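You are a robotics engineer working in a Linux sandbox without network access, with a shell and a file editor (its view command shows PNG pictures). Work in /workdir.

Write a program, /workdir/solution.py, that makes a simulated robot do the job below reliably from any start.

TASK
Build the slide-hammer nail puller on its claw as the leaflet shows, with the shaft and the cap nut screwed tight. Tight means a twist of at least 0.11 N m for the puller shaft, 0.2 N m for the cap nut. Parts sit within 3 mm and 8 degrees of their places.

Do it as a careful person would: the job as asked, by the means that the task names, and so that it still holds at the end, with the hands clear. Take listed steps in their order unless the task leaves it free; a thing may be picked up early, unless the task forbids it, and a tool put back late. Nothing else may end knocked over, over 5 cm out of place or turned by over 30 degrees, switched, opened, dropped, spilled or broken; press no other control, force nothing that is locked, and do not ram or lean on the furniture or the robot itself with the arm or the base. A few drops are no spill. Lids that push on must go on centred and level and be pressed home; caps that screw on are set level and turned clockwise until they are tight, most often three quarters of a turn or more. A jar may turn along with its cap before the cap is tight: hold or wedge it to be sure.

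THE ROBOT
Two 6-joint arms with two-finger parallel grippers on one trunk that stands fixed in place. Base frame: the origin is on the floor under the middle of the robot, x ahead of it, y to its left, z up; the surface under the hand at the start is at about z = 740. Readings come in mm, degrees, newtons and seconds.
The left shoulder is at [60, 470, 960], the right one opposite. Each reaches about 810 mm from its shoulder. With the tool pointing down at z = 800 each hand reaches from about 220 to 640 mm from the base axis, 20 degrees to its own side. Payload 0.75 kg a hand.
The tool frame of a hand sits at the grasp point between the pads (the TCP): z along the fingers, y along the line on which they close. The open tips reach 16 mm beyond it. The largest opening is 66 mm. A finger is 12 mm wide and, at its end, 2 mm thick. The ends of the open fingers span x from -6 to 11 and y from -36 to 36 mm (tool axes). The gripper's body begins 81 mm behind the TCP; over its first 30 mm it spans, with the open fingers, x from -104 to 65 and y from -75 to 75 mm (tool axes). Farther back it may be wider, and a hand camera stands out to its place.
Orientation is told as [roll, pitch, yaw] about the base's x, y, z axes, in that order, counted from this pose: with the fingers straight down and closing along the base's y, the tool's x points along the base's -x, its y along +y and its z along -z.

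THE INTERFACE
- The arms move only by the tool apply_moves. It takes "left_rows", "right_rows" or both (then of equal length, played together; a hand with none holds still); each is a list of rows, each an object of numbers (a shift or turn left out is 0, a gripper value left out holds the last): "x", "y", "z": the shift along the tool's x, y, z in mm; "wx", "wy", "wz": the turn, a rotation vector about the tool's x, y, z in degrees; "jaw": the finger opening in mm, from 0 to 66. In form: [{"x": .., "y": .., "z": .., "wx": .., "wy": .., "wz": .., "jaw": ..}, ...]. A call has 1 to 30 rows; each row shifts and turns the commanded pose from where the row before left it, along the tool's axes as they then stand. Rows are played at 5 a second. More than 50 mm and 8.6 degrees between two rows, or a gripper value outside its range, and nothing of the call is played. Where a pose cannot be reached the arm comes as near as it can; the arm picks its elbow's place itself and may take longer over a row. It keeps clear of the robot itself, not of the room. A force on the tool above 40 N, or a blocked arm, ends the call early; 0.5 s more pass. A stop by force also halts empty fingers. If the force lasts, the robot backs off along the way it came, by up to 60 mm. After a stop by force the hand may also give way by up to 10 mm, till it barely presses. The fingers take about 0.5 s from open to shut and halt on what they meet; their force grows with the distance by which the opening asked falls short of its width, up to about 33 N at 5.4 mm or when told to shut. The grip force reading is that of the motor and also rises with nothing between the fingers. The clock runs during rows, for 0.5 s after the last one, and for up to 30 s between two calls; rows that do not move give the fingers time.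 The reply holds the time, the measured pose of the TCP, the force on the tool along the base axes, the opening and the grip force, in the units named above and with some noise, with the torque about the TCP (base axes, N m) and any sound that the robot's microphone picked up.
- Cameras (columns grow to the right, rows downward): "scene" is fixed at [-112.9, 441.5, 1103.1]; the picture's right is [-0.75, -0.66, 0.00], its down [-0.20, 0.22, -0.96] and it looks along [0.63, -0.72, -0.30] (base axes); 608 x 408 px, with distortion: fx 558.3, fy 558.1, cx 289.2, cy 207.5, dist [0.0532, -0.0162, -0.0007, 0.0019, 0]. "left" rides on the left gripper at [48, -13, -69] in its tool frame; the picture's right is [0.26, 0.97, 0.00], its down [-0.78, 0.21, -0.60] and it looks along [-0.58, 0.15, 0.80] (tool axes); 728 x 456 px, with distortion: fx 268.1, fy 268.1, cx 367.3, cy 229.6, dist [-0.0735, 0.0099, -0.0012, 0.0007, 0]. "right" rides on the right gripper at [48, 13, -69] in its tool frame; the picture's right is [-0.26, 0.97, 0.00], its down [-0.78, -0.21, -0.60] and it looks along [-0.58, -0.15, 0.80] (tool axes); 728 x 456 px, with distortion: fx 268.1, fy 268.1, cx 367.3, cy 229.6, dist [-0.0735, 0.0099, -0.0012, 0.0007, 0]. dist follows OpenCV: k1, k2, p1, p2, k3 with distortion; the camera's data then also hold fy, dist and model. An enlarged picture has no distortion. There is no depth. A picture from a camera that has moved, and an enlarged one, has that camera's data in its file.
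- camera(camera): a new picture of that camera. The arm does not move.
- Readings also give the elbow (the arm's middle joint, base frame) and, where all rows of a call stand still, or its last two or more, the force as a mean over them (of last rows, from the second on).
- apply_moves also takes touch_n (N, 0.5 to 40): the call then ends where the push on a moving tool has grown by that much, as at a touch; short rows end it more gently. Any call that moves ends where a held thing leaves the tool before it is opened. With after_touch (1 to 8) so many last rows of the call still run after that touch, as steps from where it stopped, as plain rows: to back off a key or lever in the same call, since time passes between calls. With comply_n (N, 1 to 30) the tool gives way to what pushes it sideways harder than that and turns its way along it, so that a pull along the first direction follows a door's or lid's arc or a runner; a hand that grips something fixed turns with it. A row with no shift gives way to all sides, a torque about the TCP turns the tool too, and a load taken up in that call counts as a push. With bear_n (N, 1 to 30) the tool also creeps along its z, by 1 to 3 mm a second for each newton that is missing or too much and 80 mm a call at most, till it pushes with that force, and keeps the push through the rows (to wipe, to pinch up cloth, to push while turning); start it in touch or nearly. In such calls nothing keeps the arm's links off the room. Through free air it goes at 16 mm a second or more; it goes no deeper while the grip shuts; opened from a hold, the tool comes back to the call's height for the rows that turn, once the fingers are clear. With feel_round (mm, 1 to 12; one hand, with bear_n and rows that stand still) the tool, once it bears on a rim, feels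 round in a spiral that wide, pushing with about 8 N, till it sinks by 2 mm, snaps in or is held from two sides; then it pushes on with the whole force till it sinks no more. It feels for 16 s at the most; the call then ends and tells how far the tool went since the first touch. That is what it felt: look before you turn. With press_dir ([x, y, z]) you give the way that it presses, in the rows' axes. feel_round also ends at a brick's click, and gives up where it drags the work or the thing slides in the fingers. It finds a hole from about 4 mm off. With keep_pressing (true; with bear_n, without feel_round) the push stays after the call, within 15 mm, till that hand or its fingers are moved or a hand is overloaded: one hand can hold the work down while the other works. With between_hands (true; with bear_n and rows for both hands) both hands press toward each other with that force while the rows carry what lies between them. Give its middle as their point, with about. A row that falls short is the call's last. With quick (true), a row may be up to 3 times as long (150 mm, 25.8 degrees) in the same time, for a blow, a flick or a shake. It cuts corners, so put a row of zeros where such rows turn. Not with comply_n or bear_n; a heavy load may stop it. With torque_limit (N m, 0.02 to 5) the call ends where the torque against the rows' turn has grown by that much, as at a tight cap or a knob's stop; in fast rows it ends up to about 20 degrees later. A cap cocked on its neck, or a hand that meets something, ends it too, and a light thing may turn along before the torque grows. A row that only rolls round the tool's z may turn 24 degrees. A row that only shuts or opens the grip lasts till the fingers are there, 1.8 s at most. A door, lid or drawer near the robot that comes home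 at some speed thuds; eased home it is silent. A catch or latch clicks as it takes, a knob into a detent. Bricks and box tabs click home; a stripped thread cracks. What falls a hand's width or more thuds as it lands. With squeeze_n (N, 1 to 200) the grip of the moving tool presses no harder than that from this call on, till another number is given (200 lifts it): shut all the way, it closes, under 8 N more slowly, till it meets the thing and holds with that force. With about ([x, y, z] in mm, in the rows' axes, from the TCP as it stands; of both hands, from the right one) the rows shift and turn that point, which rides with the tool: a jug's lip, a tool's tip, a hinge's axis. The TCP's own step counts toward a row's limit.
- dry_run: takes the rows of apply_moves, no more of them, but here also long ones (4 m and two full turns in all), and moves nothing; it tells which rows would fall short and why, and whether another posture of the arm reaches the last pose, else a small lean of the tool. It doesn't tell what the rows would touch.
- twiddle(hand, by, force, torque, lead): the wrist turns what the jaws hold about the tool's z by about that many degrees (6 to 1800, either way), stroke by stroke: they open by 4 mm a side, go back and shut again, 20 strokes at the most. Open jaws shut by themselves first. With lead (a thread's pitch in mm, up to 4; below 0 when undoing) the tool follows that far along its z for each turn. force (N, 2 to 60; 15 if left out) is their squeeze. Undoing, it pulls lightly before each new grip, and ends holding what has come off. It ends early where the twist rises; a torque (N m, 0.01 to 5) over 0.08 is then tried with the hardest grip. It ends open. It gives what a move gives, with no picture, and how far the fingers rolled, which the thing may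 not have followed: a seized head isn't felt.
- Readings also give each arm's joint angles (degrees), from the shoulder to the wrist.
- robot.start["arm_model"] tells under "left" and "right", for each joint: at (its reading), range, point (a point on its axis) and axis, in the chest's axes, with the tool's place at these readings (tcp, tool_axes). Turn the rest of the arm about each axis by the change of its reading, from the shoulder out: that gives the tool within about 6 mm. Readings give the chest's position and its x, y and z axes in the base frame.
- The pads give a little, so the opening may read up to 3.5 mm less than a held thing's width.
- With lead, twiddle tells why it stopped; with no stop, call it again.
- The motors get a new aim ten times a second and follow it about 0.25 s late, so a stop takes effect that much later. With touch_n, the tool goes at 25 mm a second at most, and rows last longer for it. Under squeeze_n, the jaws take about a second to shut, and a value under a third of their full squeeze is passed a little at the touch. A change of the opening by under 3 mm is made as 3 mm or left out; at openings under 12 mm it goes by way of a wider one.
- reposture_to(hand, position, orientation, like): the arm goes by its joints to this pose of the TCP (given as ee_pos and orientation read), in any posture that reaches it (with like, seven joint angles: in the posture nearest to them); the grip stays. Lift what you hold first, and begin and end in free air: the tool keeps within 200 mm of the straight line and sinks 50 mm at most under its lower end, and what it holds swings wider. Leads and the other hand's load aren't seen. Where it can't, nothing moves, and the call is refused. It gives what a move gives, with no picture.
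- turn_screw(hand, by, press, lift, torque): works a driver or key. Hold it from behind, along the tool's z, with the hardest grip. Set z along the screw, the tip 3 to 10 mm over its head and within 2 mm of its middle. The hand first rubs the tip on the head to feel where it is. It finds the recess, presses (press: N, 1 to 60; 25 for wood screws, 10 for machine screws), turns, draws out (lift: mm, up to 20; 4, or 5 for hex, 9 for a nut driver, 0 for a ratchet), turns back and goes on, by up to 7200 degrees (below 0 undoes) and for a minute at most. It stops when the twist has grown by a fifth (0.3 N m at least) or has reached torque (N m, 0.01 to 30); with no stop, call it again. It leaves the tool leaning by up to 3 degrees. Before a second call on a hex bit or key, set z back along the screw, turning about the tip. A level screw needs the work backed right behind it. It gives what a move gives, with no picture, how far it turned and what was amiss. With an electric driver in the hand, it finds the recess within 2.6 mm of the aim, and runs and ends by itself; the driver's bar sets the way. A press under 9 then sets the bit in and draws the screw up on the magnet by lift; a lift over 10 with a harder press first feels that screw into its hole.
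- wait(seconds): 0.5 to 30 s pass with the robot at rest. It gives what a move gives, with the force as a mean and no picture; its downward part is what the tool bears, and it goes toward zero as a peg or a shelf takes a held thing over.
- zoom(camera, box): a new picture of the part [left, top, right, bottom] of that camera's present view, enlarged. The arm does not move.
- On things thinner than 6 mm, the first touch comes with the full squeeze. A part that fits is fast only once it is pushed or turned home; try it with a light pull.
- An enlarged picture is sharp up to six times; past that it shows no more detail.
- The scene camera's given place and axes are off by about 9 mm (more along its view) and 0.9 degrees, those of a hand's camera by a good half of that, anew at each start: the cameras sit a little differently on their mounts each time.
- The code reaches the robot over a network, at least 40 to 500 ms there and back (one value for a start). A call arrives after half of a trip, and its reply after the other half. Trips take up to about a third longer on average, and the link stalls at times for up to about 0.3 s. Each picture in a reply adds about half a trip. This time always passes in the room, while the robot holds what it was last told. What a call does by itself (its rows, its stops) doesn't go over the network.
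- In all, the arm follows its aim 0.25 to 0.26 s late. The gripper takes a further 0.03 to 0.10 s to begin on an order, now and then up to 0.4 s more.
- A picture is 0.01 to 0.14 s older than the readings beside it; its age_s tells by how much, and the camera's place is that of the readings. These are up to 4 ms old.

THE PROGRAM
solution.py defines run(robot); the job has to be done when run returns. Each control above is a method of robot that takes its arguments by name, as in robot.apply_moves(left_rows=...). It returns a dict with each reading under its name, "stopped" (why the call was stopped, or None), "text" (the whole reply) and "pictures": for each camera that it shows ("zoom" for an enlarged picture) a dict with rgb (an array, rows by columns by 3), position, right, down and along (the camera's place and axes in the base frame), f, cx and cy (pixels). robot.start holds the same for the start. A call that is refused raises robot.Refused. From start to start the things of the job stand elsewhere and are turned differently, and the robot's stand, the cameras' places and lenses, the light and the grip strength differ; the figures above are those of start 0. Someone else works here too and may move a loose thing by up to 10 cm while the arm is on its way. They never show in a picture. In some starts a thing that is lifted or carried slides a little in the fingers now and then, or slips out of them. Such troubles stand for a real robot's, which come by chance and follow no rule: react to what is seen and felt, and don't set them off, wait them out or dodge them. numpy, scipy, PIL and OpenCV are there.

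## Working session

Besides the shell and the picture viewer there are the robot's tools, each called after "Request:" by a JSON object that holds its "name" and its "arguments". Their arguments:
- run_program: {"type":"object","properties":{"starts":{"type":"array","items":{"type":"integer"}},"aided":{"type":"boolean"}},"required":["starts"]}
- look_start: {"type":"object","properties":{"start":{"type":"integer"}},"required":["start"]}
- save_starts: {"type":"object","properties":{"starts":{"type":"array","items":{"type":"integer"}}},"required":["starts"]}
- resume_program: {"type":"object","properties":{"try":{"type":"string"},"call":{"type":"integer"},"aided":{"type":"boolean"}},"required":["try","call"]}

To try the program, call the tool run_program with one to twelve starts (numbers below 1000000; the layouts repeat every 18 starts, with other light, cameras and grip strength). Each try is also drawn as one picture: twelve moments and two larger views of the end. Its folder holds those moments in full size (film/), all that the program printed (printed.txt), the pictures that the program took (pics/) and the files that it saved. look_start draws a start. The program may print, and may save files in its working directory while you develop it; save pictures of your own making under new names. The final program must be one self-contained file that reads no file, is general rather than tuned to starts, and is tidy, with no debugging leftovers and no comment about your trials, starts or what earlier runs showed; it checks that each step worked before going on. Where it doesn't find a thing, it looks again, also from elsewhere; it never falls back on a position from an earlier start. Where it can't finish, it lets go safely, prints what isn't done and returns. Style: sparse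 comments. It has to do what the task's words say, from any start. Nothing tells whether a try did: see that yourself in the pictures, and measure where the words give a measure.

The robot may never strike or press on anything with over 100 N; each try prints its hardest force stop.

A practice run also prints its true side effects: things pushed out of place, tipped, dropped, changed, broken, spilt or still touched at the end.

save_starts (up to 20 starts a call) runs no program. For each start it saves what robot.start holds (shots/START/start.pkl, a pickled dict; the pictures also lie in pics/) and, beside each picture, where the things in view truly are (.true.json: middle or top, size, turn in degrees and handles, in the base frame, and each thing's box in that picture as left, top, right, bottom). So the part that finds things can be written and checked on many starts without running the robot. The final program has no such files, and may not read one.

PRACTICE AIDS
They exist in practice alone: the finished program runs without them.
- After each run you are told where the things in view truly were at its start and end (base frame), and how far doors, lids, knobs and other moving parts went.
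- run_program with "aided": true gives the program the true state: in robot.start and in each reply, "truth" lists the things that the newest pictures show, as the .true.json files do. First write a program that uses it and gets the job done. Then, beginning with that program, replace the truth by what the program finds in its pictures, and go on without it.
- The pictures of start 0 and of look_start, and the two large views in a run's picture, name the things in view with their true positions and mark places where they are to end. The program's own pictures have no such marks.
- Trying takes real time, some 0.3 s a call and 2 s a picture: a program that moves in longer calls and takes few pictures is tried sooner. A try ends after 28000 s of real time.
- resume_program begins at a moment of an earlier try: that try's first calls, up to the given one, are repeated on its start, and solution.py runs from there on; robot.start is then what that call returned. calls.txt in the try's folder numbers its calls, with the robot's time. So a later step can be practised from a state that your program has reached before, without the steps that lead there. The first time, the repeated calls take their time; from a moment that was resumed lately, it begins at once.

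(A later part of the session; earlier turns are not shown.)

Request:
{"name": "run_program", "arguments": {"starts": [18,20,22,24,26,28,30,32,33,35], "aided": true}}

```text
start 18: the program crashed; ended at 93 s after 48 calls; force stops 0; side effects: none; picture: runs/018_start18/film.png
truly, at the start (base frame, mm): anvil ring middle [377.0, -218.0, 744.0], turned -48.0 degrees; rubber buffer middle [576.0, -166.0, 745.0], turned 172.0 degrees; sliding weight middle [591.0, -274.0, 769.0], turned -4.0 degrees; stop collar middle [591.0, -56.0, 746.0], turned -120.0 degrees; brass ferrule middle [364.0, -285.0, 744.0], turned -63.0 degrees; leather grip middle [341.0, 50.0, 749.0], turned -34.0 degrees; white spacer middle [429.0, -294.0, 744.0], turned 81.0 degrees; leather grip middle [487.0, -355.0, 749.0], turned -12.0 degrees; brass ferrule middle [489.0, -289.0, 744.0], turned 21.0 degrees; puller shaft middle [286.0, -161.0, 760.0], turned 180.0 degrees; cap nut middle [343.0, -17.0, 750.0], turned 81.0 degrees; tote end middle [410.0, -477.0, 827.0], turned -90.0 degrees; puller claw middle [450.0, -131.0, 765.0], turned -90.0 degrees; wax middle [315.0, 175.0, 749.0], turned -78.0 degrees; pins middle [405.0, 175.0, 749.0], turned -95.0 degrees; tote end middle [410.0, -519.0, 827.0], turned -90.0 degrees
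truly, at the end (base frame, mm): anvil ring middle [377.0, -218.0, 744.0], turned -48.0 degrees; rubber buffer middle [576.0, -166.0, 745.0], turned 172.0 degrees; sliding weight middle [591.0, -274.0, 769.0], turned -4.0 degrees; stop collar middle [591.0, -56.0, 746.0], turned -120.0 degrees; brass ferrule middle [364.0, -285.0, 744.0], turned -63.0 degrees; leather grip middle [341.0, 50.0, 749.0], turned -34.0 degrees; white spacer middle [429.0, -294.0, 744.0], turned 81.0 degrees; leather grip middle [487.0, -355.0, 749.0], turned -12.0 degrees; brass ferrule middle [489.0, -289.0, 744.0], turned 21.0 degrees; puller shaft middle [286.0, -161.0, 760.0], turned 180.0 degrees; cap nut middle [343.0, -17.0, 750.0], turned 81.0 degrees; tote end middle [410.0, -477.0, 827.0], turned -90.0 degrees; tote end middle [410.0, -519.0, 827.0], turned -90.0 degrees; cross divider middle [410.0, -561.0, 770.0], turned -90.0 degrees; cross divider middle [410.0, -603.0, 770.0], turned -90.0 degrees; blue card box middle [419.0, 380.0, 741.0], turned -90.0 degrees
truly, parts that move: blue card box left front ear turns from 90 (shut) to 0 (open) degrees: -0 at the start, -0 to -0 on the way, -0 at the end; blue card box inner wall turns from 90 (shut) to 0 (open) degrees: 0 at the start, 0 to 0 on the way, 0 at the end; blue card box wall top turns from 90 (shut) to 0 (open) degrees: -0 at the start, -0 to -0 on the way, -0 at the end; blue card box front wall turns from 90 (shut) to 0 (open) degrees: -0 at the start, -0 to -0 on the way, -0 at the end; blue card box right front ear turns from 90 (shut) to 0 (open) degrees: -0 at the start, -0 to -0 on the way, -0 at the end; blue card box right back ear turns from 90 (shut) to 0 (open) degrees: 0 at the start, 0 to 0 on the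 way, 0 at the end; blue card box back wall turns from 90 (shut) to 0 (open) degrees: -0 at the start, -0 to -0 on the way, -0 at the end; blue card box right side turns from 90 (shut) to 0 (open) degrees: 0 at the start, 0 to 0 on the way, 0 at the end
Traceback (most recent call last):
  File "solution.py", line 1703, in run
    try: JOB[0].run()
         ~~~~~~~~~~^^
  File "solution.py", line 1663, in run
    self.survey()
    ~~~~~~~~~~~^^
  File "solution.py", line 1125, in survey
    self.map_bench(views)
    ~~~~~~~~~~~~~~^^^^^^^
  File "solution.py", line 1102, in map_bench
    features = calibrate(self.arms, views)
  File "solution.py", line 458, in calibrate
    say('calibration', support.astype(int), np.median(norm(miss, axis=1)).round(2), 'slip', x[36:].reshape(n, 6).std(0), '\n', x[:18], '\n', x[18:36])  #dbg
    ~~~^^^^^^^^^^^^^^^^^^^^^^^^^^^^^^^^^^^^^^^^^^^^^^^^^^^^^^^^^^^^^^^^^^^^^^^^^^^^^^^^^^^^^^^^^^^^^^^^^^^^^^^^^^^^^^^^^^^^^^^^^^^^^^^^^^^^^^^^^^^^^^^
  File "solution.py", line 1685, in say
    with open('log.txt', 'a') as f: print(int(max(a.reply['time'] for a in JOB[0].arms)) if JOB else '', *[round(float(w), 2) if isinstance(w, float) else w for w in words], file=f)
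                                    ~~~~~^^^^^^^^^^^^^^^^^^^^^^^^^^^^^^^^^^^^^^^^^^^^^^^^^^^^^^^^^^^^^^^^^^^^^^^^^^^^^^^^^^^^^^^^^^^^^^^^^^^^^^^^^^^^^^^^^^^^^^^^^^^^^^^^^^^^^^^^^^^^
TypeError: <lambda>() got an unexpected keyword argument 'file'

During handling of the above exception, another exception occurred:

Traceback (most recent call last):
  File "solution.py", line 1704, in run
    except Exception: say(traceback.format_exc())
                      ~~~^^^^^^^^^^^^^^^^^^^^^^^^
  File "solution.py", line 1685, in say
    with open('log.txt', 'a') as f: print(int(max(a.reply['time'] for a in JOB[0].arms)) if JOB else '', *[round(float(w), 2) if isinstance(w, float) else w for w in words], file=f)
                                    ~~~~~^^^^^^^^^^^^^^^^^^^^^^^^^^^^^^^^^^^^^^^^^^^^^^^^^^^^^^^^^^^^^^^^^^^^^^^^^^^^^^^^^^^^^^^^^^^^^^^^^^^^^^^^^^^^^^^^^^^^^^^^^^^^^^^^^^^^^^^^^^^^
TypeError: <lambda>() got an unexpected keyword argument 'file'

start 20: the program crashed; ended at 81 s after 48 calls; force stops 0; side effects: none; picture: runs/018_start20/film.png
truly, at the start (base frame, mm): anvil ring middle [595.0, -302.0, 744.0], turned 131.0 degrees; rubber buffer middle [534.0, -66.0, 745.0], turned 124.0 degrees; sliding weight middle [430.0, -274.0, 769.0], turned -27.0 degrees; stop collar middle [346.0, -9.0, 746.0], turned 52.0 degrees; brass ferrule middle [491.0, 76.0, 744.0], turned -45.0 degrees; leather grip middle [287.0, 61.0, 749.0], turned -130.0 degrees; white spacer middle [463.0, -40.0, 744.0], turned 89.0 degrees; leather grip middle [447.0, -344.0, 749.0], turned 138.0 degrees; brass ferrule middle [348.0, -178.0, 744.0], turned 115.0 degrees; puller shaft middle [286.0, -161.0, 760.0], turned 180.0 degrees; cap nut middle [425.0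, 14.0, 750.0], turned -114.0 degrees; tote end middle [410.0, -477.0, 827.0], turned -90.0 degrees; tote end middle [410.0, -519.0, 827.0], turned -90.0 degrees; wax middle [315.0, 175.0, 749.0], turned -78.0 degrees; cross divider middle [410.0, -561.0, 770.0], turned -90.0 degrees; pins middle [405.0, 175.0, 749.0], turned -95.0 degrees
truly, at the end (base frame, mm): anvil ring middle [595.0, -302.0, 744.0], turned 131.0 degrees; rubber buffer middle [534.0, -66.0, 745.0], turned 124.0 degrees; sliding weight middle [430.0, -274.0, 769.0], turned -27.0 degrees; stop collar middle [346.0, -9.0, 746.0], turned 52.0 degrees; brass ferrule middle [491.0, 76.0, 744.0], turned -45.0 degrees; leather grip middle [287.0, 61.0, 749.0], turned -130.0 degrees; white spacer middle [463.0, -40.0, 744.0], turned 89.0 degrees; leather grip middle [447.0, -344.0, 749.0], turned 138.0 degrees; brass ferrule middle [348.0, -178.0, 744.0], turned 115.0 degrees; puller shaft middle [286.0, -161.0, 760.0], turned 180.0 degrees; cap nut middle [425.0, 14.0, 750.0], turned -114.0 degrees; tote end middle [410.0, -477.0, 827.0], turned -90.0 degrees; tote end middle [410.0, -519.0, 827.0], turned -90.0 degrees; blue card box left front ear middle [324.0, 491.0, 741.0], turned to -0.0 degrees (shut 90.0, open 0.0); blue card box inner wall middle [272.0, 380.0, 741.0], turned to 0.0 degrees (shut 90.0, open 0.0); blue card box wall top middle [299.0, 380.0, 741.0], turned to -0.0 degrees (shut 90.0, open 0.0)
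truly, parts that move: blue card box left front ear turns from 90 (shut) to 0 (open) degrees: -0 at the start, -0 to -0 on the way, -0 at the end; blue card box inner wall turns from 90 (shut) to 0 (open) degrees: 0 at the start, 0 to 0 on the way, 0 at the end; blue card box wall top turns from 90 (shut) to 0 (open) degrees: -0 at the start, -0 to -0 on the way, -0 at the end; blue card box front wall turns from 90 (shut) to 0 (open) degrees: -0 at the start, -0 to -0 on the way, -0 at the end; blue card box right front ear turns from 90 (shut) to 0 (open) degrees: -0 at the start, -0 to -0 on the way, -0 at the end; blue card box right back ear turns from 90 (shut) to 0 (open) degrees: 0 at the start, 0 to 0 on the way, 0 at the end; blue card box back wall turns from 90 (shut) to 0 (open) degrees: -0 at the start, -0 to -0 on the way, -0 at the end; blue card box right side turns from 90 (shut) to 0 (open) degrees: 0 at the start, 0 to 0 on the way, 0 at the end
Traceback (most recent call last):
  File "solution.py", line 1703, in run
    try: JOB[0].run()
         ~~~~~~~~~~^^
  File "solution.py", line 1663, in run
    self.survey()
    ~~~~~~~~~~~^^
  File "solution.py", line 1125, in survey
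    self.map_bench(views)
    ~~~~~~~~~~~~~~^^^^^^^
  File "solution.py", line 1102, in map_bench
    features = calibrate(self.arms, views)
  File "solution.py", line 458, in calibrate
    say('calibration', support.astype(int), np.median(norm(miss, axis=1)).round(2), 'slip', x[36:].reshape(n, 6).std(0), '\n', x[:18], '\n', x[18:36])  #dbg
    ~~~^^^^^^^^^^^^^^^^^^^^^^^^^^^^^^^^^^^^^^^^^^^^^^^^^^^^^^^^^^^^^^^^^^^^^^^^^^^^^^^^^^^^^^^^^^^^^^^^^^^^^^^^^^^^^^^^^^^^^^^^^^^^^^^^^^^^^^^^^^^^^^^
  File "solution.py", line 1685, in say
    with open('log.txt', 'a') as f: print(int(max(a.reply['time'] for a in JOB[0].arms)) if JOB else '', *[round(float(w), 2) if isinstance(w, float) else w for w in words], file=f)
                                    ~~~~~^^^^^^^^^^^^^^^^^^^^^^^^^^^^^^^^^^^^^^^^^^^^^^^^^^^^^^^^^^^^^^^^^^^^^^^^^^^^^^^^^^^^^^^^^^^^^^^^^^^^^^^^^^^^^^^^^^^^^^^^^^^^^^^^^^^^^^^^^^^^
TypeError: <lambda>() got an unexpected keyword argument 'file'

During handling of the above exception, another exception occurred:

Traceback (most recent call last):
  File "solution.py", line 1704, in run
    except Exception: say(traceback.format_exc())
                      ~~~^^^^^^^^^^^^^^^^^^^^^^^^
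  File "solution.py", line 1685, in say
    with open('log.txt', 'a') as f: print(int(max(a.reply['time'] for a in JOB[0].arms)) if JOB else '', *[round(float(w), 2) if isinstance(w, float) else w for w in words], file=f)
                                    ~~~~~^^^^^^^^^^^^^^^^^^^^^^^^^^^^^^^^^^^^^^^^^^^^^^^^^^^^^^^^^^^^^^^^^^^^^^^^^^^^^^^^^^^^^^^^^^^^^^^^^^^^^^^^^^^^^^^^^^^^^^^^^^^^^^^^^^^^^^^^^^^^
TypeError: <lambda>() got an unexpected keyword argument 'file'

start 22: the program crashed; ended at 80 s after 48 calls; force stops 0; side effects: none; picture: runs/018_start22/film.png
truly, at the start (base frame, mm): anvil ring middle [489.0, 46.0, 744.0], turned 76.0 degrees; rubber buffer middle [563.0, -147.0, 745.0], turned 163.0 degrees; sliding weight middle [559.0, -205.0, 769.0], turned 71.0 degrees; stop collar middle [548.0, 100.0, 746.0], turned 29.0 degrees; brass ferrule middle [379.0, -116.0, 744.0], turned 30.0 degrees; leather grip middle [458.0, 139.0, 749.0], turned -86.0 degrees; white spacer middle [335.0, -58.0, 744.0], turned -102.0 degrees; leather grip middle [455.0, -195.0, 749.0], turned 35.0 degrees; brass ferrule middle [397.0, 30.0, 744.0], turned 172.0 degrees; puller shaft middle [286.0, -111.0, 760.0], turned 180.0 degrees; cap nut middle [423.0, -280.0, 750.0], turned -166.0 degrees; tote end middle [410.0, -427.0, 827.0], turned -90.0 degrees; tote end middle [410.0, -469.0, 827.0], turned -90.0 degrees; cross divider middle [410.0, -511.0, 770.0], turned -90.0 degrees; handle rod middle [559.0, -510.0, 762.0], turned 0.0 degrees; cross divider middle [410.0, -553.0, 770.0], turned -90.0 degrees
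truly, at the end (base frame, mm): anvil ring middle [489.0, 46.0, 744.0], turned 76.0 degrees; rubber buffer middle [563.0, -147.0, 745.0], turned 163.0 degrees; sliding weight middle [559.0, -205.0, 769.0], turned 71.0 degrees; stop collar middle [548.0, 100.0, 746.0], turned 29.0 degrees; brass ferrule middle [379.0, -116.0, 744.0], turned 30.0 degrees; leather grip middle [458.0, 139.0, 749.0], turned -86.0 degrees; white spacer middle [335.0, -58.0, 744.0], turned -102.0 degrees; leather grip middle [455.0, -195.0, 749.0], turned 35.0 degrees; brass ferrule middle [397.0, 30.0, 744.0], turned 172.0 degrees; puller shaft middle [286.0, -111.0, 760.0], turned 180.0 degrees; cap nut middle [423.0, -280.0, 750.0], turned -166.0 degrees; tote end middle [410.0, -469.0, 827.0], turned -90.0 degrees; tote end middle [410.0, -427.0, 827.0], turned -90.0 degrees; cross divider middle [410.0, -511.0, 770.0], turned -90.0 degrees; cross divider middle [410.0, -553.0, 770.0], turned -90.0 degrees; blue card box middle [419.0, 430.0, 741.0], turned -90.0 degrees
truly, parts that move: blue card box inner wall turns from 90 (shut) to 0 (open) degrees: 0 at the start, 0 to 0 on the way, 0 at the end; blue card box wall top turns from 90 (shut) to 0 (open) degrees: -0 at the start, -0 to -0 on the way, -0 at the end; blue card box right front ear turns from 90 (shut) to 0 (open) degrees: -0 at the start, -0 to -0 on the way, -0 at the end; blue card box front wall turns from 90 (shut) to 0 (open) degrees: -0 at the start, -0 to -0 on the way, -0 at the end; blue card box right back ear turns from 90 (shut) to 0 (open) degrees: 0 at the start, 0 to 0 on the way, 0 at the end; blue card box right side turns from 90 (shut) to 0 (open) degrees: 0 at the start, 0 to 0 on the way, 0 at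 the end; blue card box right lid wing turns from 90 (shut) to 0 (open) degrees: 0 at the start, 0 to 0 on the way, 0 at the end; blue card box back wall turns from 90 (shut) to 0 (open) degrees: -0 at the start, -0 to -0 on the way, -0 at the end
Traceback (most recent call last):
  File "solution.py", line 1703, in run
    try: JOB[0].run()
         ~~~~~~~~~~^^
  File "solution.py", line 1663, in run
    self.survey()
    ~~~~~~~~~~~^^
  File "solution.py", line 1125, in survey
    self.map_bench(views)
    ~~~~~~~~~~~~~~^^^^^^^
  File "solution.py", line 1102, in map_bench
    features = calibrate(self.arms, views)
  File "solution.py", line 458, in calibrate
    say('calibration', support.astype(int), np.median(norm(miss, axis=1)).round(2), 'slip', x[36:].reshape(n, 6).std(0), '\n', x[:18], '\n', x[18:36])  #dbg
    ~~~^^^^^^^^^^^^^^^^^^^^^^^^^^^^^^^^^^^^^^^^^^^^^^^^^^^^^^^^^^^^^^^^^^^^^^^^^^^^^^^^^^^^^^^^^^^^^^^^^^^^^^^^^^^^^^^^^^^^^^^^^^^^^^^^^^^^^^^^^^^^^^^
  File "solution.py", line 1685, in say
    with open('log.txt', 'a') as f: print(int(max(a.reply['time'] for a in JOB[0].arms)) if JOB else '', *[round(float(w), 2) if isinstance(w, float) else w for w in words], file=f)
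                                    ~~~~~^^^^^^^^^^^^^^^^^^^^^^^^^^^^^^^^^^^^^^^^^^^^^^^^^^^^^^^^^^^^^^^^^^^^^^^^^^^^^^^^^^^^^^^^^^^^^^^^^^^^^^^^^^^^^^^^^^^^^^^^^^^^^^^^^^^^^^^^^^^^
TypeError: <lambda>() got an unexpected keyword argument 'file'

During handling of the above exception, another exception occurred:

Traceback (most recent call last):
  File "solution.py", line 1704, in run
    except Exception: say(traceback.format_exc())
                      ~~~^^^^^^^^^^^^^^^^^^^^^^^^
  File "solution.py", line 1685, in say
    with open('log.txt', 'a') as f: print(int(max(a.reply['time'] for a in JOB[0].arms)) if JOB else '', *[round(float(w), 2) if isinstance(w, float) else w for w in words], file=f)
                                    ~~~~~^^^^^^^^^^^^^^^^^^^^^^^^^^^^^^^^^^^^^^^^^^^^^^^^^^^^^^^^^^^^^^^^^^^^^^^^^^^^^^^^^^^^^^^^^^^^^^^^^^^^^^^^^^^^^^^^^^^^^^^^^^^^^^^^^^^^^^^^^^^^
TypeError: <lambda>() got an unexpected keyword argument 'file'

start 24: the program crashed; ended at 100 s after 48 calls; force stops 0; side effects: none; picture: runs/018_start24/film.png
truly, at the start (base frame, mm): anvil ring middle [340.0, -77.0, 744.0], turned 148.0 degrees; rubber buffer middle [449.0, 67.0, 745.0], turned 78.0 degrees; sliding weight middle [585.0, -219.0, 769.0], turned -50.0 degrees; stop collar middle [521.0, 35.0, 746.0], turned -62.0 degrees; brass ferrule middle [567.0, -113.0, 744.0], turned -124.0 degrees; leather grip middle [397.0, 13.0, 749.0], turned 21.0 degrees; white spacer middle [518.0, 110.0, 744.0], turned 170.0 degrees; leather grip middle [385.0, -219.0, 749.0], turned 173.0 degrees; brass ferrule middle [491.0, -286.0, 744.0], turned 125.0 degrees; puller shaft middle [286.0, -110.0, 760.0], turned -180.0 degrees; cap nut middle [344.0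, 59.0, 750.0], turned -139.0 degrees; wax middle [315.0, 225.0, 749.0], turned -78.0 degrees; pins middle [405.0, 225.0, 749.0], turned -95.0 degrees; puller claw middle [450.0, -81.0, 765.0], turned -90.0 degrees; tote end middle [410.0, -427.0, 827.0], turned -90.0 degrees; brads middle [495.0, 220.0, 749.0], turned -81.0 degrees
truly, at the end (base frame, mm): anvil ring middle [340.0, -77.0, 744.0], turned 148.0 degrees; rubber buffer middle [449.0, 67.0, 745.0], turned 78.0 degrees; sliding weight middle [585.0, -219.0, 769.0], turned -50.0 degrees; stop collar middle [521.0, 35.0, 746.0], turned -62.0 degrees; brass ferrule middle [567.0, -113.0, 744.0], turned -124.0 degrees; leather grip middle [397.0, 13.0, 749.0], turned 21.0 degrees; white spacer middle [518.0, 110.0, 744.0], turned 170.0 degrees; leather grip middle [385.0, -219.0, 749.0], turned 173.0 degrees; brass ferrule middle [491.0, -286.0, 744.0], turned 125.0 degrees; puller shaft middle [286.0, -110.0, 760.0], turned -180.0 degrees; cap nut middle [344.0, 59.0, 750.0], turned -139.0 degrees; tote end middle [410.0, -469.0, 827.0], turned -90.0 degrees; tote end middle [410.0, -427.0, 827.0], turned -90.0 degrees; cross divider middle [410.0, -511.0, 770.0], turned -90.0 degrees; cross divider middle [410.0, -553.0, 770.0], turned -90.0 degrees; blue card box right side middle [419.0, 319.0, 741.0], turned to 0.0 degrees (shut 90.0, open 0.0)
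truly, parts that move: blue card box inner wall turns from 90 (shut) to 0 (open) degrees: 0 at the start, 0 to 0 on the way, 0 at the end; blue card box wall top turns from 90 (shut) to 0 (open) degrees: -0 at the start, -0 to -0 on the way, -0 at the end; blue card box front wall turns from 90 (shut) to 0 (open) degrees: -0 at the start, -0 to -0 on the way, -0 at the end; blue card box left front ear turns from 90 (shut) to 0 (open) degrees: -0 at the start, -0 to -0 on the way, -0 at the end; blue card box right front ear turns from 90 (shut) to 0 (open) degrees: -0 at the start, -0 to -0 on the way, -0 at the end; blue card box right back ear turns from 90 (shut) to 0 (open) degrees: 0 at the start, 0 to 0 on the way, 0 at the end; blue card box right side turns from 90 (shut) to 0 (open) degrees: 0 at the start, 0 to 0 on the way, 0 at the end; blue card box right lid wing turns from 90 (shut) to 0 (open) degrees: 0 at the start, 0 to 0 on the way, 0 at the end
Traceback (most recent call last):
  File "solution.py", line 1703, in run
    try: JOB[0].run()
         ~~~~~~~~~~^^
  File "solution.py", line 1663, in run
    self.survey()
    ~~~~~~~~~~~^^
  File "solution.py", line 1125, in survey
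    self.map_bench(views)
    ~~~~~~~~~~~~~~^^^^^^^
  File "solution.py", line 1102, in map_bench
    features = calibrate(self.arms, views)
  File "solution.py", line 458, in calibrate
    say('calibration', support.astype(int), np.median(norm(miss, axis=1)).round(2), 'slip', x[36:].reshape(n, 6).std(0), '\n', x[:18], '\n', x[18:36])  #dbg
    ~~~^^^^^^^^^^^^^^^^^^^^^^^^^^^^^^^^^^^^^^^^^^^^^^^^^^^^^^^^^^^^^^^^^^^^^^^^^^^^^^^^^^^^^^^^^^^^^^^^^^^^^^^^^^^^^^^^^^^^^^^^^^^^^^^^^^^^^^^^^^^^^^^
  File "solution.py", line 1685, in say
    with open('log.txt', 'a') as f: print(int(max(a.reply['time'] for a in JOB[0].arms)) if JOB else '', *[round(float(w), 2) if isinstance(w, float) else w for w in words], file=f)
                                    ~~~~~^^^^^^^^^^^^^^^^^^^^^^^^^^^^^^^^^^^^^^^^^^^^^^^^^^^^^^^^^^^^^^^^^^^^^^^^^^^^^^^^^^^^^^^^^^^^^^^^^^^^^^^^^^^^^^^^^^^^^^^^^^^^^^^^^^^^^^^^^^^^
TypeError: <lambda>() got an unexpected keyword argument 'file'

During handling of the above exception, another exception occurred:

Traceback (most recent call last):
  File "solution.py", line 1704, in run
    except Exception: say(traceback.format_exc())
                      ~~~^^^^^^^^^^^^^^^^^^^^^^^^
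  File "solution.py", line 1685, in say
    with open('log.txt', 'a') as f: print(int(max(a.reply['time'] for a in JOB[0].arms)) if JOB else '', *[round(float(w), 2) if isinstance(w, float) else w for w in words], file=f)
                                    ~~~~~^^^^^^^^^^^^^^^^^^^^^^^^^^^^^^^^^^^^^^^^^^^^^^^^^^^^^^^^^^^^^^^^^^^^^^^^^^^^^^^^^^^^^^^^^^^^^^^^^^^^^^^^^^^^^^^^^^^^^^^^^^^^^^^^^^^^^^^^^^^^
TypeError: <lambda>() got an unexpected keyword argument 'file'

start 26: the program crashed; ended at 82 s after 48 calls; force stops 0; side effects: none; picture: runs/018_start26/film.png
truly, at the start (base frame, mm): anvil ring middle [552.0, -237.0, 744.0], turned 180.0 degrees; rubber buffer middle [513.0, -46.0, 745.0], turned 42.0 degrees; sliding weight middle [423.0, -306.0, 769.0], turned -34.0 degrees; stop collar middle [436.0, -243.0, 746.0], turned -5.0 degrees; brass ferrule middle [410.0, -115.0, 744.0], turned -29.0 degrees; leather grip middle [383.0, -189.0, 749.0], turned 70.0 degrees; white spacer middle [499.0, -241.0, 744.0], turned 11.0 degrees; leather grip middle [535.0, -298.0, 749.0], turned -50.0 degrees; brass ferrule middle [317.0, 41.0, 744.0], turned 140.0 degrees; puller shaft middle [336.0, -161.0, 760.0], turned 180.0 degrees; cap nut middle [510.0, 76.0, 750.0], turned -152.0 degrees; wax middle [365.0, 175.0, 749.0], turned -78.0 degrees; pins middle [455.0, 175.0, 749.0], turned -95.0 degrees; tote end middle [460.0, -477.0, 827.0], turned -90.0 degrees; tote end middle [460.0, -519.0, 827.0], turned -90.0 degrees; blue card box right front ear middle [374.0, 269.0, 741.0], turned to -0.0 degrees (shut 90.0, open 0.0)
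truly, at the end (base frame, mm): anvil ring middle [552.0, -237.0, 744.0], turned 180.0 degrees; rubber buffer middle [513.0, -46.0, 745.0], turned 42.0 degrees; sliding weight middle [423.0, -306.0, 769.0], turned -34.0 degrees; stop collar middle [436.0, -243.0, 746.0], turned -5.0 degrees; brass ferrule middle [410.0, -115.0, 744.0], turned -29.0 degrees; leather grip middle [383.0, -189.0, 749.0], turned 70.0 degrees; white spacer middle [499.0, -241.0, 744.0], turned 11.0 degrees; leather grip middle [535.0, -298.0, 749.0], turned -50.0 degrees; brass ferrule middle [317.0, 41.0, 744.0], turned 140.0 degrees; puller shaft middle [336.0, -161.0, 760.0], turned 180.0 degrees; cap nut middle [510.0, 76.0, 750.0], turned -152.0 degrees; tote end middle [460.0, -477.0, 827.0], turned -90.0 degrees; tote end middle [460.0, -519.0, 827.0], turned -90.0 degrees; blue card box inner wall middle [322.0, 380.0, 741.0], turned to 0.0 degrees (shut 90.0, open 0.0); blue card box wall top middle [349.0, 380.0, 741.0], turned to -0.0 degrees (shut 90.0, open 0.0); blue card box front wall middle [376.0, 380.0, 741.0], turned to -0.0 degrees (shut 90.0, open 0.0)
truly, parts that move: blue card box right front ear turns from 90 (shut) to 0 (open) degrees: -0 at the start, -0 to -0 on the way, -0 at the end; blue card box left front ear turns from 90 (shut) to 0 (open) degrees: -0 at the start, -0 to -0 on the way, -0 at the end; blue card box inner wall turns from 90 (shut) to 0 (open) degrees: 0 at the start, 0 to 0 on the way, 0 at the end; blue card box wall top turns from 90 (shut) to 0 (open) degrees: -0 at the start, -0 to -0 on the way, -0 at the end; blue card box front wall turns from 90 (shut) to 0 (open) degrees: -0 at the start, -0 to -0 on the way, -0 at the end;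 blue card box right side turns from 90 (shut) to 0 (open) degrees: 0 at the start, 0 to 0 on the way, 0 at the end; blue card box right back ear turns from 90 (shut) to 0 (open) degrees: 0 at the start, 0 to 0 on the way, 0 at the end; blue card box back wall turns from 90 (shut) to 0 (open) degrees: -0 at the start, -0 to -0 on the way, -0 at the end
Traceback (most recent call last):
  File "solution.py", line 1703, in run
    try: JOB[0].run()
         ~~~~~~~~~~^^
  File "solution.py", line 1663, in run
    self.survey()
    ~~~~~~~~~~~^^
  File "solution.py", line 1125, in survey
    self.map_bench(views)
    ~~~~~~~~~~~~~~^^^^^^^
  File "solution.py", line 1102, in map_bench
    features = calibrate(self.arms, views)
  File "solution.py", line 458, in calibrate
    say('calibration', support.astype(int), np.median(norm(miss, axis=1)).round(2), 'slip', x[36:].reshape(n, 6).std(0), '\n', x[:18], '\n', x[18:36])  #dbg
    ~~~^^^^^^^^^^^^^^^^^^^^^^^^^^^^^^^^^^^^^^^^^^^^^^^^^^^^^^^^^^^^^^^^^^^^^^^^^^^^^^^^^^^^^^^^^^^^^^^^^^^^^^^^^^^^^^^^^^^^^^^^^^^^^^^^^^^^^^^^^^^^^^^
  File "solution.py", line 1685, in say
    with open('log.txt', 'a') as f: print(int(max(a.reply['time'] for a in JOB[0].arms)) if JOB else '', *[round(float(w), 2) if isinstance(w, float) else w for w in words], file=f)
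                                    ~~~~~^^^^^^^^^^^^^^^^^^^^^^^^^^^^^^^^^^^^^^^^^^^^^^^^^^^^^^^^^^^^^^^^^^^^^^^^^^^^^^^^^^^^^^^^^^^^^^^^^^^^^^^^^^^^^^^^^^^^^^^^^^^^^^^^^^^^^^^^^^^^
TypeError: <lambda>() got an unexpected keyword argument 'file'

During handling of the above exception, another exception occurred:

Traceback (most recent call last):
  File "solution.py", line 1704, in run
    except Exception: say(traceback.format_exc())
                      ~~~^^^^^^^^^^^^^^^^^^^^^^^^
  File "solution.py", line 1685, in say
    with open('log.txt', 'a') as f: print(int(max(a.reply['time'] for a in JOB[0].arms)) if JOB else '', *[round(float(w), 2) if isinstance(w, float) else w for w in words], file=f)
                                    ~~~~~^^^^^^^^^^^^^^^^^^^^^^^^^^^^^^^^^^^^^^^^^^^^^^^^^^^^^^^^^^^^^^^^^^^^^^^^^^^^^^^^^^^^^^^^^^^^^^^^^^^^^^^^^^^^^^^^^^^^^^^^^^^^^^^^^^^^^^^^^^^^
TypeError: <lambda>() got an unexpected keyword argument 'file'

start 28: the program crashed; ended at 85 s after 48 calls; force stops 0; side effects: none; picture: runs/018_start28/film.png
truly, at the start (base frame, mm): anvil ring middle [253.0, 85.0, 744.0], turned 91.0 degrees; rubber buffer middle [496.0, 56.0, 745.0], turned 42.0 degrees; sliding weight middle [354.0, -168.0, 769.0], turned 87.0 degrees; stop collar middle [574.0, 215.0, 746.0], turned 104.0 degrees; brass ferrule middle [451.0, -230.0, 744.0], turned -27.0 degrees; leather grip middle [370.0, 134.0, 749.0], turned 151.0 degrees; white spacer middle [536.0, -189.0, 744.0], turned 172.0 degrees; leather grip middle [548.0, -27.0, 749.0], turned -158.0 degrees; brass ferrule middle [546.0, -89.0, 744.0], turned -22.0 degrees; puller shaft middle [286.0, -111.0, 760.0], turned 180.0 degrees; cap nut middle [354.0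, -32.0, 750.0], turned -155.0 degrees; tote end middle [410.0, -427.0, 827.0], turned -90.0 degrees; wax middle [315.0, 225.0, 749.0], turned -78.0 degrees; pins middle [405.0, 225.0, 749.0], turned -95.0 degrees; puller claw middle [450.0, -81.0, 765.0], turned -90.0 degrees; tote end middle [410.0, -469.0, 827.0], turned -90.0 degrees
truly, at the end (base frame, mm): anvil ring middle [253.0, 85.0, 744.0], turned 91.0 degrees; rubber buffer middle [496.0, 56.0, 745.0], turned 42.0 degrees; sliding weight middle [354.0, -168.0, 769.0], turned 87.0 degrees; stop collar middle [574.0, 215.0, 746.0], turned 104.0 degrees; brass ferrule middle [451.0, -230.0, 744.0], turned -27.0 degrees; leather grip middle [370.0, 134.0, 749.0], turned 151.0 degrees; white spacer middle [536.0, -189.0, 744.0], turned 172.0 degrees; leather grip middle [548.0, -27.0, 749.0], turned -158.0 degrees; brass ferrule middle [546.0, -89.0, 744.0], turned -22.0 degrees; puller shaft middle [286.0, -111.0, 760.0], turned 180.0 degrees; cap nut middle [354.0, -32.0, 750.0], turned -155.0 degrees; tote end middle [410.0, -469.0, 827.0], turned -90.0 degrees; tote end middle [410.0, -427.0, 827.0], turned -90.0 degrees; cross divider middle [410.0, -511.0, 770.0], turned -90.0 degrees; blue card box inner wall middle [272.0, 430.0, 741.0], turned to 0.0 degrees (shut 90.0, open 0.0); blue card box wall top middle [299.0, 430.0, 741.0], turned to -0.0 degrees (shut 90.0, open 0.0)
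truly, parts that move: blue card box inner wall turns from 90 (shut) to 0 (open) degrees: 0 at the start, 0 to 0 on the way, 0 at the end; blue card box wall top turns from 90 (shut) to 0 (open) degrees: -0 at the start, -0 to -0 on the way, -0 at the end; blue card box right front ear turns from 90 (shut) to 0 (open) degrees: -0 at the start, -0 to -0 on the way, -0 at the end; blue card box front wall turns from 90 (shut) to 0 (open) degrees: -0 at the start, -0 to -0 on the way, -0 at the end; blue card box right side turns from 90 (shut) to 0 (open) degrees: 0 at the start, 0 to 0 on the way, 0 at the end; blue card box right lid wing turns from 90 (shut) to 0 (open) degrees: 0 at the start, 0 to 0 on the way, 0 at the end; blue card box back wall turns from 90 (shut) to 0 (open) degrees: -0 at the start, -0 to -0 on the way, -0 at the end; blue card box right back ear turns from 90 (shut) to 0 (open) degrees: 0 at the start, 0 to 0 on the way, 0 at the end
Traceback (most recent call last):
  File "solution.py", line 1703, in run
    try: JOB[0].run()
         ~~~~~~~~~~^^
  File "solution.py", line 1663, in run
    self.survey()
    ~~~~~~~~~~~^^
  File "solution.py", line 1125, in survey
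    self.map_bench(views)
    ~~~~~~~~~~~~~~^^^^^^^
  File "solution.py", line 1102, in map_bench
    features = calibrate(self.arms, views)
  File "solution.py", line 458, in calibrate
    say('calibration', support.astype(int), np.median(norm(miss, axis=1)).round(2), 'slip', x[36:].reshape(n, 6).std(0), '\n', x[:18], '\n', x[18:36])  #dbg
    ~~~^^^^^^^^^^^^^^^^^^^^^^^^^^^^^^^^^^^^^^^^^^^^^^^^^^^^^^^^^^^^^^^^^^^^^^^^^^^^^^^^^^^^^^^^^^^^^^^^^^^^^^^^^^^^^^^^^^^^^^^^^^^^^^^^^^^^^^^^^^^^^^^
  File "solution.py", line 1685, in say
    with open('log.txt', 'a') as f: print(int(max(a.reply['time'] for a in JOB[0].arms)) if JOB else '', *[round(float(w), 2) if isinstance(w, float) else w for w in words], file=f)
                                    ~~~~~^^^^^^^^^^^^^^^^^^^^^^^^^^^^^^^^^^^^^^^^^^^^^^^^^^^^^^^^^^^^^^^^^^^^^^^^^^^^^^^^^^^^^^^^^^^^^^^^^^^^^^^^^^^^^^^^^^^^^^^^^^^^^^^^^^^^^^^^^^^^
TypeError: <lambda>() got an unexpected keyword argument 'file'

During handling of the above exception, another exception occurred:

Traceback (most recent call last):
  File "solution.py", line 1704, in run
    except Exception: say(traceback.format_exc())
                      ~~~^^^^^^^^^^^^^^^^^^^^^^^^
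  File "solution.py", line 1685, in say
    with open('log.txt', 'a') as f: print(int(max(a.reply['time'] for a in JOB[0].arms)) if JOB else '', *[round(float(w), 2) if isinstance(w, float) else w for w in words], file=f)
                                    ~~~~~^^^^^^^^^^^^^^^^^^^^^^^^^^^^^^^^^^^^^^^^^^^^^^^^^^^^^^^^^^^^^^^^^^^^^^^^^^^^^^^^^^^^^^^^^^^^^^^^^^^^^^^^^^^^^^^^^^^^^^^^^^^^^^^^^^^^^^^^^^^^
TypeError: <lambda>() got an unexpected keyword argument 'file'

start 30: the program crashed; ended at 90 s after 48 calls; force stops 0; side effects: none; picture: runs/018_start30/film.png
truly, at the start (base frame, mm): anvil ring middle [338.0, -244.0, 744.0], turned -132.0 degrees; rubber buffer middle [411.0, -273.0, 745.0], turned -140.0 degrees; sliding weight middle [487.0, -209.0, 769.0], turned -140.0 degrees; stop collar middle [364.0, -133.0, 746.0], turned 147.0 degrees; brass ferrule middle [426.0, 123.0, 744.0], turned -85.0 degrees; leather grip middle [288.0, 144.0, 749.0], turned -138.0 degrees; white spacer middle [572.0, -95.0, 744.0], turned 69.0 degrees; leather grip middle [467.0, 48.0, 749.0], turned -116.0 degrees; brass ferrule middle [590.0, -208.0, 744.0], turned -2.0 degrees; puller shaft middle [286.0, -111.0, 760.0], turned 180.0 degrees; cap nut middle [507.0, -294.0, 750.0], turned 126.0 degrees; tote end middle [410.0, -427.0, 827.0], turned -90.0 degrees; tote end middle [410.0, -469.0, 827.0], turned -90.0 degrees; wax middle [315.0, 225.0, 749.0], turned -78.0 degrees; pins middle [405.0, 225.0, 749.0], turned -95.0 degrees; puller claw middle [450.0, -81.0, 765.0], turned -90.0 degrees
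truly, at the end (base frame, mm): anvil ring middle [338.0, -244.0, 744.0], turned -132.0 degrees; rubber buffer middle [411.0, -273.0, 745.0], turned -140.0 degrees; sliding weight middle [487.0, -209.0, 769.0], turned -140.0 degrees; stop collar middle [364.0, -133.0, 746.0], turned 147.0 degrees; brass ferrule middle [426.0, 123.0, 744.0], turned -85.0 degrees; leather grip middle [288.0, 144.0, 749.0], turned -138.0 degrees; white spacer middle [572.0, -95.0, 744.0], turned 69.0 degrees; leather grip middle [467.0, 48.0, 749.0], turned -116.0 degrees; brass ferrule middle [590.0, -208.0, 744.0], turned -2.0 degrees; puller shaft middle [286.0, -111.0, 760.0], turned 180.0 degrees; cap nut middle [507.0, -294.0, 750.0], turned 126.0 degrees; tote end middle [410.0, -469.0, 827.0], turned -90.0 degrees; tote end middle [410.0, -427.0, 827.0], turned -90.0 degrees; cross divider middle [410.0, -511.0, 770.0], turned -90.0 degrees; cross divider middle [410.0, -553.0, 770.0], turned -90.0 degrees; blue card box right side middle [419.0, 319.0, 741.0], turned to 0.0 degrees (shut 90.0, open 0.0)
truly, parts that move: blue card box inner wall turns from 90 (shut) to 0 (open) degrees: 0 at the start, 0 to 0 on the way, 0 at the end; blue card box wall top turns from 90 (shut) to 0 (open) degrees: -0 at the start, -0 to -0 on the way, -0 at the end; blue card box front wall turns from 90 (shut) to 0 (open) degrees: -0 at the start, -0 to -0 on the way, -0 at the end; blue card box right front ear turns from 90 (shut) to 0 (open) degrees: -0 at the start, -0 to -0 on the way, -0 at the end; blue card box right back ear turns from 90 (shut) to 0 (open) degrees: 0 at the start, 0 to 0 on the way, 0 at the end; blue card box right side turns from 90 (shut) to 0 (open) degrees: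 0 at the start, 0 to 0 on the way, 0 at the end; blue card box right lid wing turns from 90 (shut) to 0 (open) degrees: 0 at the start, 0 to 0 on the way, 0 at the end; blue card box back wall turns from 90 (shut) to 0 (open) degrees: -0 at the start, -0 to -0 on the way, -0 at the end
Traceback (most recent call last):
  File "solution.py", line 1703, in run
    try: JOB[0].run()
         ~~~~~~~~~~^^
  File "solution.py", line 1663, in run
    self.survey()
    ~~~~~~~~~~~^^
  File "solution.py", line 1125, in survey
    self.map_bench(views)
    ~~~~~~~~~~~~~~^^^^^^^
  File "solution.py", line 1102, in map_bench
    features = calibrate(self.arms, views)
  File "solution.py", line 458, in calibrate
    say('calibration', support.astype(int), np.median(norm(miss, axis=1)).round(2), 'slip', x[36:].reshape(n, 6).std(0), '\n', x[:18], '\n', x[18:36])  #dbg
    ~~~^^^^^^^^^^^^^^^^^^^^^^^^^^^^^^^^^^^^^^^^^^^^^^^^^^^^^^^^^^^^^^^^^^^^^^^^^^^^^^^^^^^^^^^^^^^^^^^^^^^^^^^^^^^^^^^^^^^^^^^^^^^^^^^^^^^^^^^^^^^^^^^
  File "solution.py", line 1685, in say
    with open('log.txt', 'a') as f: print(int(max(a.reply['time'] for a in JOB[0].arms)) if JOB else '', *[round(float(w), 2) if isinstance(w, float) else w for w in words], file=f)
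                                    ~~~~~^^^^^^^^^^^^^^^^^^^^^^^^^^^^^^^^^^^^^^^^^^^^^^^^^^^^^^^^^^^^^^^^^^^^^^^^^^^^^^^^^^^^^^^^^^^^^^^^^^^^^^^^^^^^^^^^^^^^^^^^^^^^^^^^^^^^^^^^^^^^
TypeError: <lambda>() got an unexpected keyword argument 'file'

During handling of the above exception, another exception occurred:

Traceback (most recent call last):
  File "solution.py", line 1704, in run
    except Exception: say(traceback.format_exc())
                      ~~~^^^^^^^^^^^^^^^^^^^^^^^^
  File "solution.py", line 1685, in say
    with open('log.txt', 'a') as f: print(int(max(a.reply['time'] for a in JOB[0].arms)) if JOB else '', *[round(float(w), 2) if isinstance(w, float) else w for w in words], file=f)
                                    ~~~~~^^^^^^^^^^^^^^^^^^^^^^^^^^^^^^^^^^^^^^^^^^^^^^^^^^^^^^^^^^^^^^^^^^^^^^^^^^^^^^^^^^^^^^^^^^^^^^^^^^^^^^^^^^^^^^^^^^^^^^^^^^^^^^^^^^^^^^^^^^^^
TypeError: <lambda>() got an unexpected keyword argument 'file'

start 32: the program crashed; ended at 80 s after 48 calls; force stops 0; side effects: none; picture: runs/018_start32/film.png
truly, at the start (base frame, mm): anvil ring middle [368.0, -116.0, 744.0], turned 124.0 degrees; rubber buffer middle [481.0, -288.0, 745.0], turned 170.0 degrees; sliding weight middle [566.0, -203.0, 769.0], turned -69.0 degrees; stop collar middle [279.0, 44.0, 746.0], turned -3.0 degrees; brass ferrule middle [560.0, -4.0, 744.0], turned -117.0 degrees; leather grip middle [436.0, 77.0, 749.0], turned -51.0 degrees; white spacer middle [573.0, -279.0, 744.0], turned 159.0 degrees; leather grip middle [364.0, -222.0, 749.0], turned -178.0 degrees; brass ferrule middle [384.0, 101.0, 744.0], turned -90.0 degrees; puller shaft middle [286.0, -110.0, 760.0], turned -180.0 degrees; cap nut middle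 [405.0, 15.0, 750.0], turned 41.0 degrees; wax middle [315.0, 225.0, 749.0], turned -78.0 degrees; pins middle [405.0, 225.0, 749.0], turned -95.0 degrees; brads middle [495.0, 220.0, 749.0], turned -81.0 degrees; puller claw middle [450.0, -81.0, 765.0], turned -90.0 degrees; blue card box right front ear middle [324.0, 320.0, 741.0], turned to -0.0 degrees (shut 90.0, open 0.0)
truly, at the end (base frame, mm): anvil ring middle [368.0, -116.0, 744.0], turned 124.0 degrees; rubber buffer middle [481.0, -288.0, 745.0], turned 170.0 degrees; sliding weight middle [566.0, -203.0, 769.0], turned -69.0 degrees; stop collar middle [279.0, 44.0, 746.0], turned -3.0 degrees; brass ferrule middle [560.0, -4.0, 744.0], turned -117.0 degrees; leather grip middle [436.0, 77.0, 749.0], turned -51.0 degrees; white spacer middle [573.0, -279.0, 744.0], turned 159.0 degrees; leather grip middle [364.0, -222.0, 749.0], turned -178.0 degrees; brass ferrule middle [384.0, 101.0, 744.0], turned -90.0 degrees; puller shaft middle [286.0, -110.0, 760.0], turned -180.0 degrees; cap nut middle [405.0, 15.0, 750.0], turned 41.0 degrees; tote end middle [410.0, -469.0, 827.0], turned -90.0 degrees; tote end middle [410.0, -427.0, 827.0], turned -90.0 degrees; cross divider middle [410.0, -511.0, 770.0], turned -90.0 degrees; blue card box inner wall middle [272.0, 430.0, 741.0], turned to 0.0 degrees (shut 90.0, open 0.0); blue card box wall top middle [298.0, 430.0, 741.0], turned to -0.0 degrees (shut 90.0, open 0.0)
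truly, parts that move: blue card box right front ear turns from 90 (shut) to 0 (open) degrees: -0 at the start, -0 to -0 on the way, -0 at the end; blue card box inner wall turns from 90 (shut) to 0 (open) degrees: 0 at the start, 0 to 0 on the way, 0 at the end; blue card box wall top turns from 90 (shut) to 0 (open) degrees: -0 at the start, -0 to -0 on the way, -0 at the end; blue card box front wall turns from 90 (shut) to 0 (open) degrees: -0 at the start, -0 to -0 on the way, -0 at the end; blue card box left front ear turns from 90 (shut) to 0 (open) degrees: -0 at the start, -0 to -0 on the way, -0 at the end; blue card box right back ear turns from 90 (shut) to 0 (open) degrees: 0 at the start, 0 to 0 on the way, 0 at the end; blue card box right side turns from 90 (shut) to 0 (open) degrees: 0 at the start, 0 to 0 on the way, 0 at the end; blue card box right lid wing turns from 90 (shut) to 0 (open) degrees: 0 at the start, 0 to 0 on the way, 0 at the end
Traceback (most recent call last):
  File "solution.py", line 1703, in run
    try: JOB[0].run()
         ~~~~~~~~~~^^
  File "solution.py", line 1663, in run
    self.survey()
    ~~~~~~~~~~~^^
  File "solution.py", line 1125, in survey
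    self.map_bench(views)
    ~~~~~~~~~~~~~~^^^^^^^
  File "solution.py", line 1102, in map_bench
    features = calibrate(self.arms, views)
  File "solution.py", line 458, in calibrate
    say('calibration', support.astype(int), np.median(norm(miss, axis=1)).round(2), 'slip', x[36:].reshape(n, 6).std(0), '\n', x[:18], '\n', x[18:36])  #dbg
    ~~~^^^^^^^^^^^^^^^^^^^^^^^^^^^^^^^^^^^^^^^^^^^^^^^^^^^^^^^^^^^^^^^^^^^^^^^^^^^^^^^^^^^^^^^^^^^^^^^^^^^^^^^^^^^^^^^^^^^^^^^^^^^^^^^^^^^^^^^^^^^^^^^
  File "solution.py", line 1685, in say
    with open('log.txt', 'a') as f: print(int(max(a.reply['time'] for a in JOB[0].arms)) if JOB else '', *[round(float(w), 2) if isinstance(w, float) else w for w in words], file=f)
                                    ~~~~~^^^^^^^^^^^^^^^^^^^^^^^^^^^^^^^^^^^^^^^^^^^^^^^^^^^^^^^^^^^^^^^^^^^^^^^^^^^^^^^^^^^^^^^^^^^^^^^^^^^^^^^^^^^^^^^^^^^^^^^^^^^^^^^^^^^^^^^^^^^^
TypeError: <lambda>() got an unexpected keyword argument 'file'

During handling of the above exception, another exception occurred:

Traceback (most recent call last):
  File "solution.py", line 1704, in run
    except Exception: say(traceback.format_exc())
                      ~~~^^^^^^^^^^^^^^^^^^^^^^^^
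  File "solution.py", line 1685, in say
    with open('log.txt', 'a') as f: print(int(max(a.reply['time'] for a in JOB[0].arms)) if JOB else '', *[round(float(w), 2) if isinstance(w, float) else w for w in words], file=f)
                                    ~~~~~^^^^^^^^^^^^^^^^^^^^^^^^^^^^^^^^^^^^^^^^^^^^^^^^^^^^^^^^^^^^^^^^^^^^^^^^^^^^^^^^^^^^^^^^^^^^^^^^^^^^^^^^^^^^^^^^^^^^^^^^^^^^^^^^^^^^^^^^^^^^
TypeError: <lambda>() got an unexpected keyword argument 'file'

start 33: the program crashed; ended at 83 s after 48 calls; force stops 0; side effects: none; picture: runs/018_start33/film.png
truly, at the start (base frame, mm): anvil ring middle [439.0, 15.0, 744.0], turned -80.0 degrees; rubber buffer middle [499.0, -99.0, 745.0], turned 156.0 degrees; sliding weight middle [642.0, 89.0, 769.0], turned -8.0 degrees; stop collar middle [356.0, 204.0, 746.0], turned -68.0 degrees; brass ferrule middle [441.0, -133.0, 744.0], turned -146.0 degrees; leather grip middle [569.0, 188.0, 749.0], turned -88.0 degrees; white spacer middle [438.0, 68.0, 744.0], turned 55.0 degrees; leather grip middle [505.0, 107.0, 749.0], turned 35.0 degrees; brass ferrule middle [569.0, -192.0, 744.0], turned -61.0 degrees; puller shaft middle [386.0, -11.0, 760.0], turned 180.0 degrees; cap nut middle [478.0, 171.0, 750.0], turned 87.0 degrees; tote end middle [510.0, -327.0, 827.0], turned -90.0 degrees; tote end middle [510.0, -369.0, 827.0], turned -90.0 degrees; puller claw middle [550.0, 19.0, 765.0], turned -90.0 degrees; cross divider middle [510.0, -411.0, 770.0], turned -90.0 degrees; wax middle [415.0, 325.0, 749.0], turned -78.0 degrees
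truly, at the end (base frame, mm): anvil ring middle [439.0, 15.0, 744.0], turned -80.0 degrees; rubber buffer middle [499.0, -99.0, 745.0], turned 156.0 degrees; sliding weight middle [642.0, 89.0, 769.0], turned -8.0 degrees; stop collar middle [356.0, 204.0, 746.0], turned -68.0 degrees; brass ferrule middle [441.0, -133.0, 744.0], turned -146.0 degrees; leather grip middle [569.0, 188.0, 749.0], turned -88.0 degrees; white spacer middle [438.0, 68.0, 744.0], turned 55.0 degrees; leather grip middle [505.0, 107.0, 749.0], turned 35.0 degrees; brass ferrule middle [569.0, -192.0, 744.0], turned -61.0 degrees; puller shaft middle [386.0, -11.0, 760.0], turned 180.0 degrees; cap nut middle [478.0, 171.0, 750.0], turned 87.0 degrees; tote end middle [510.0, -369.0, 827.0], turned -90.0 degrees; tote end middle [510.0, -327.0, 827.0], turned -90.0 degrees; wax middle [415.0, 325.0, 749.0], turned -78.0 degrees; cross divider middle [510.0, -453.0, 770.0], turned -90.0 degrees; cross divider middle [510.0, -411.0, 770.0], turned -90.0 degrees
truly, parts that move: blue card box inner wall turns from 90 (shut) to 0 (open) degrees: 0 at the start, 0 to 0 on the way, 0 at the end; blue card box wall top turns from 90 (shut) to 0 (open) degrees: -0 at the start, -0 to -0 on the way, -0 at the end; blue card box right front ear turns from 90 (shut) to 0 (open) degrees: -0 at the start, -0 to -0 on the way, -0 at the end; blue card box front wall turns from 90 (shut) to 0 (open) degrees: -0 at the start, -0 to -0 on the way, -0 at the end; blue card box right side turns from 90 (shut) to 0 (open) degrees: 0 at the start, 0 to 0 on the way, 0 at the end; blue card box right back ear turns from 90 (shut) to 0 (open) degrees: 0 at the start, 0 to 0 on the way, 0 at the end
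Traceback (most recent call last):
  File "solution.py", line 1703, in run
    try: JOB[0].run()
         ~~~~~~~~~~^^
  File "solution.py", line 1663, in run
    self.survey()
    ~~~~~~~~~~~^^
  File "solution.py", line 1125, in survey
    self.map_bench(views)
    ~~~~~~~~~~~~~~^^^^^^^
  File "solution.py", line 1102, in map_bench
    features = calibrate(self.arms, views)
  File "solution.py", line 458, in calibrate
    say('calibration', support.astype(int), np.median(norm(miss, axis=1)).round(2), 'slip', x[36:].reshape(n, 6).std(0), '\n', x[:18], '\n', x[18:36])  #dbg
    ~~~^^^^^^^^^^^^^^^^^^^^^^^^^^^^^^^^^^^^^^^^^^^^^^^^^^^^^^^^^^^^^^^^^^^^^^^^^^^^^^^^^^^^^^^^^^^^^^^^^^^^^^^^^^^^^^^^^^^^^^^^^^^^^^^^^^^^^^^^^^^^^^^
  File "solution.py", line 1685, in say
    with open('log.txt', 'a') as f: print(int(max(a.reply['time'] for a in JOB[0].arms)) if JOB else '', *[round(float(w), 2) if isinstance(w, float) else w for w in words], file=f)
                                    ~~~~~^^^^^^^^^^^^^^^^^^^^^^^^^^^^^^^^^^^^^^^^^^^^^^^^^^^^^^^^^^^^^^^^^^^^^^^^^^^^^^^^^^^^^^^^^^^^^^^^^^^^^^^^^^^^^^^^^^^^^^^^^^^^^^^^^^^^^^^^^^^^
TypeError: <lambda>() got an unexpected keyword argument 'file'

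During handling of the above exception, another exception occurred:

Traceback (most recent call last):
  File "solution.py", line 1704, in run
    except Exception: say(traceback.format_exc())
                      ~~~^^^^^^^^^^^^^^^^^^^^^^^^
  File "solution.py", line 1685, in say
    with open('log.txt', 'a') as f: print(int(max(a.reply['time'] for a in JOB[0].arms)) if JOB else '', *[round(float(w), 2) if isinstance(w, float) else w for w in words], file=f)
                                    ~~~~~^^^^^^^^^^^^^^^^^^^^^^^^^^^^^^^^^^^^^^^^^^^^^^^^^^^^^^^^^^^^^^^^^^^^^^^^^^^^^^^^^^^^^^^^^^^^^^^^^^^^^^^^^^^^^^^^^^^^^^^^^^^^^^^^^^^^^^^^^^^^
TypeError: <lambda>() got an unexpected keyword argument 'file'

start 35: the program crashed; ended at 91 s after 48 calls; force stops 0; side effects: none; picture: runs/018_start35/film.png
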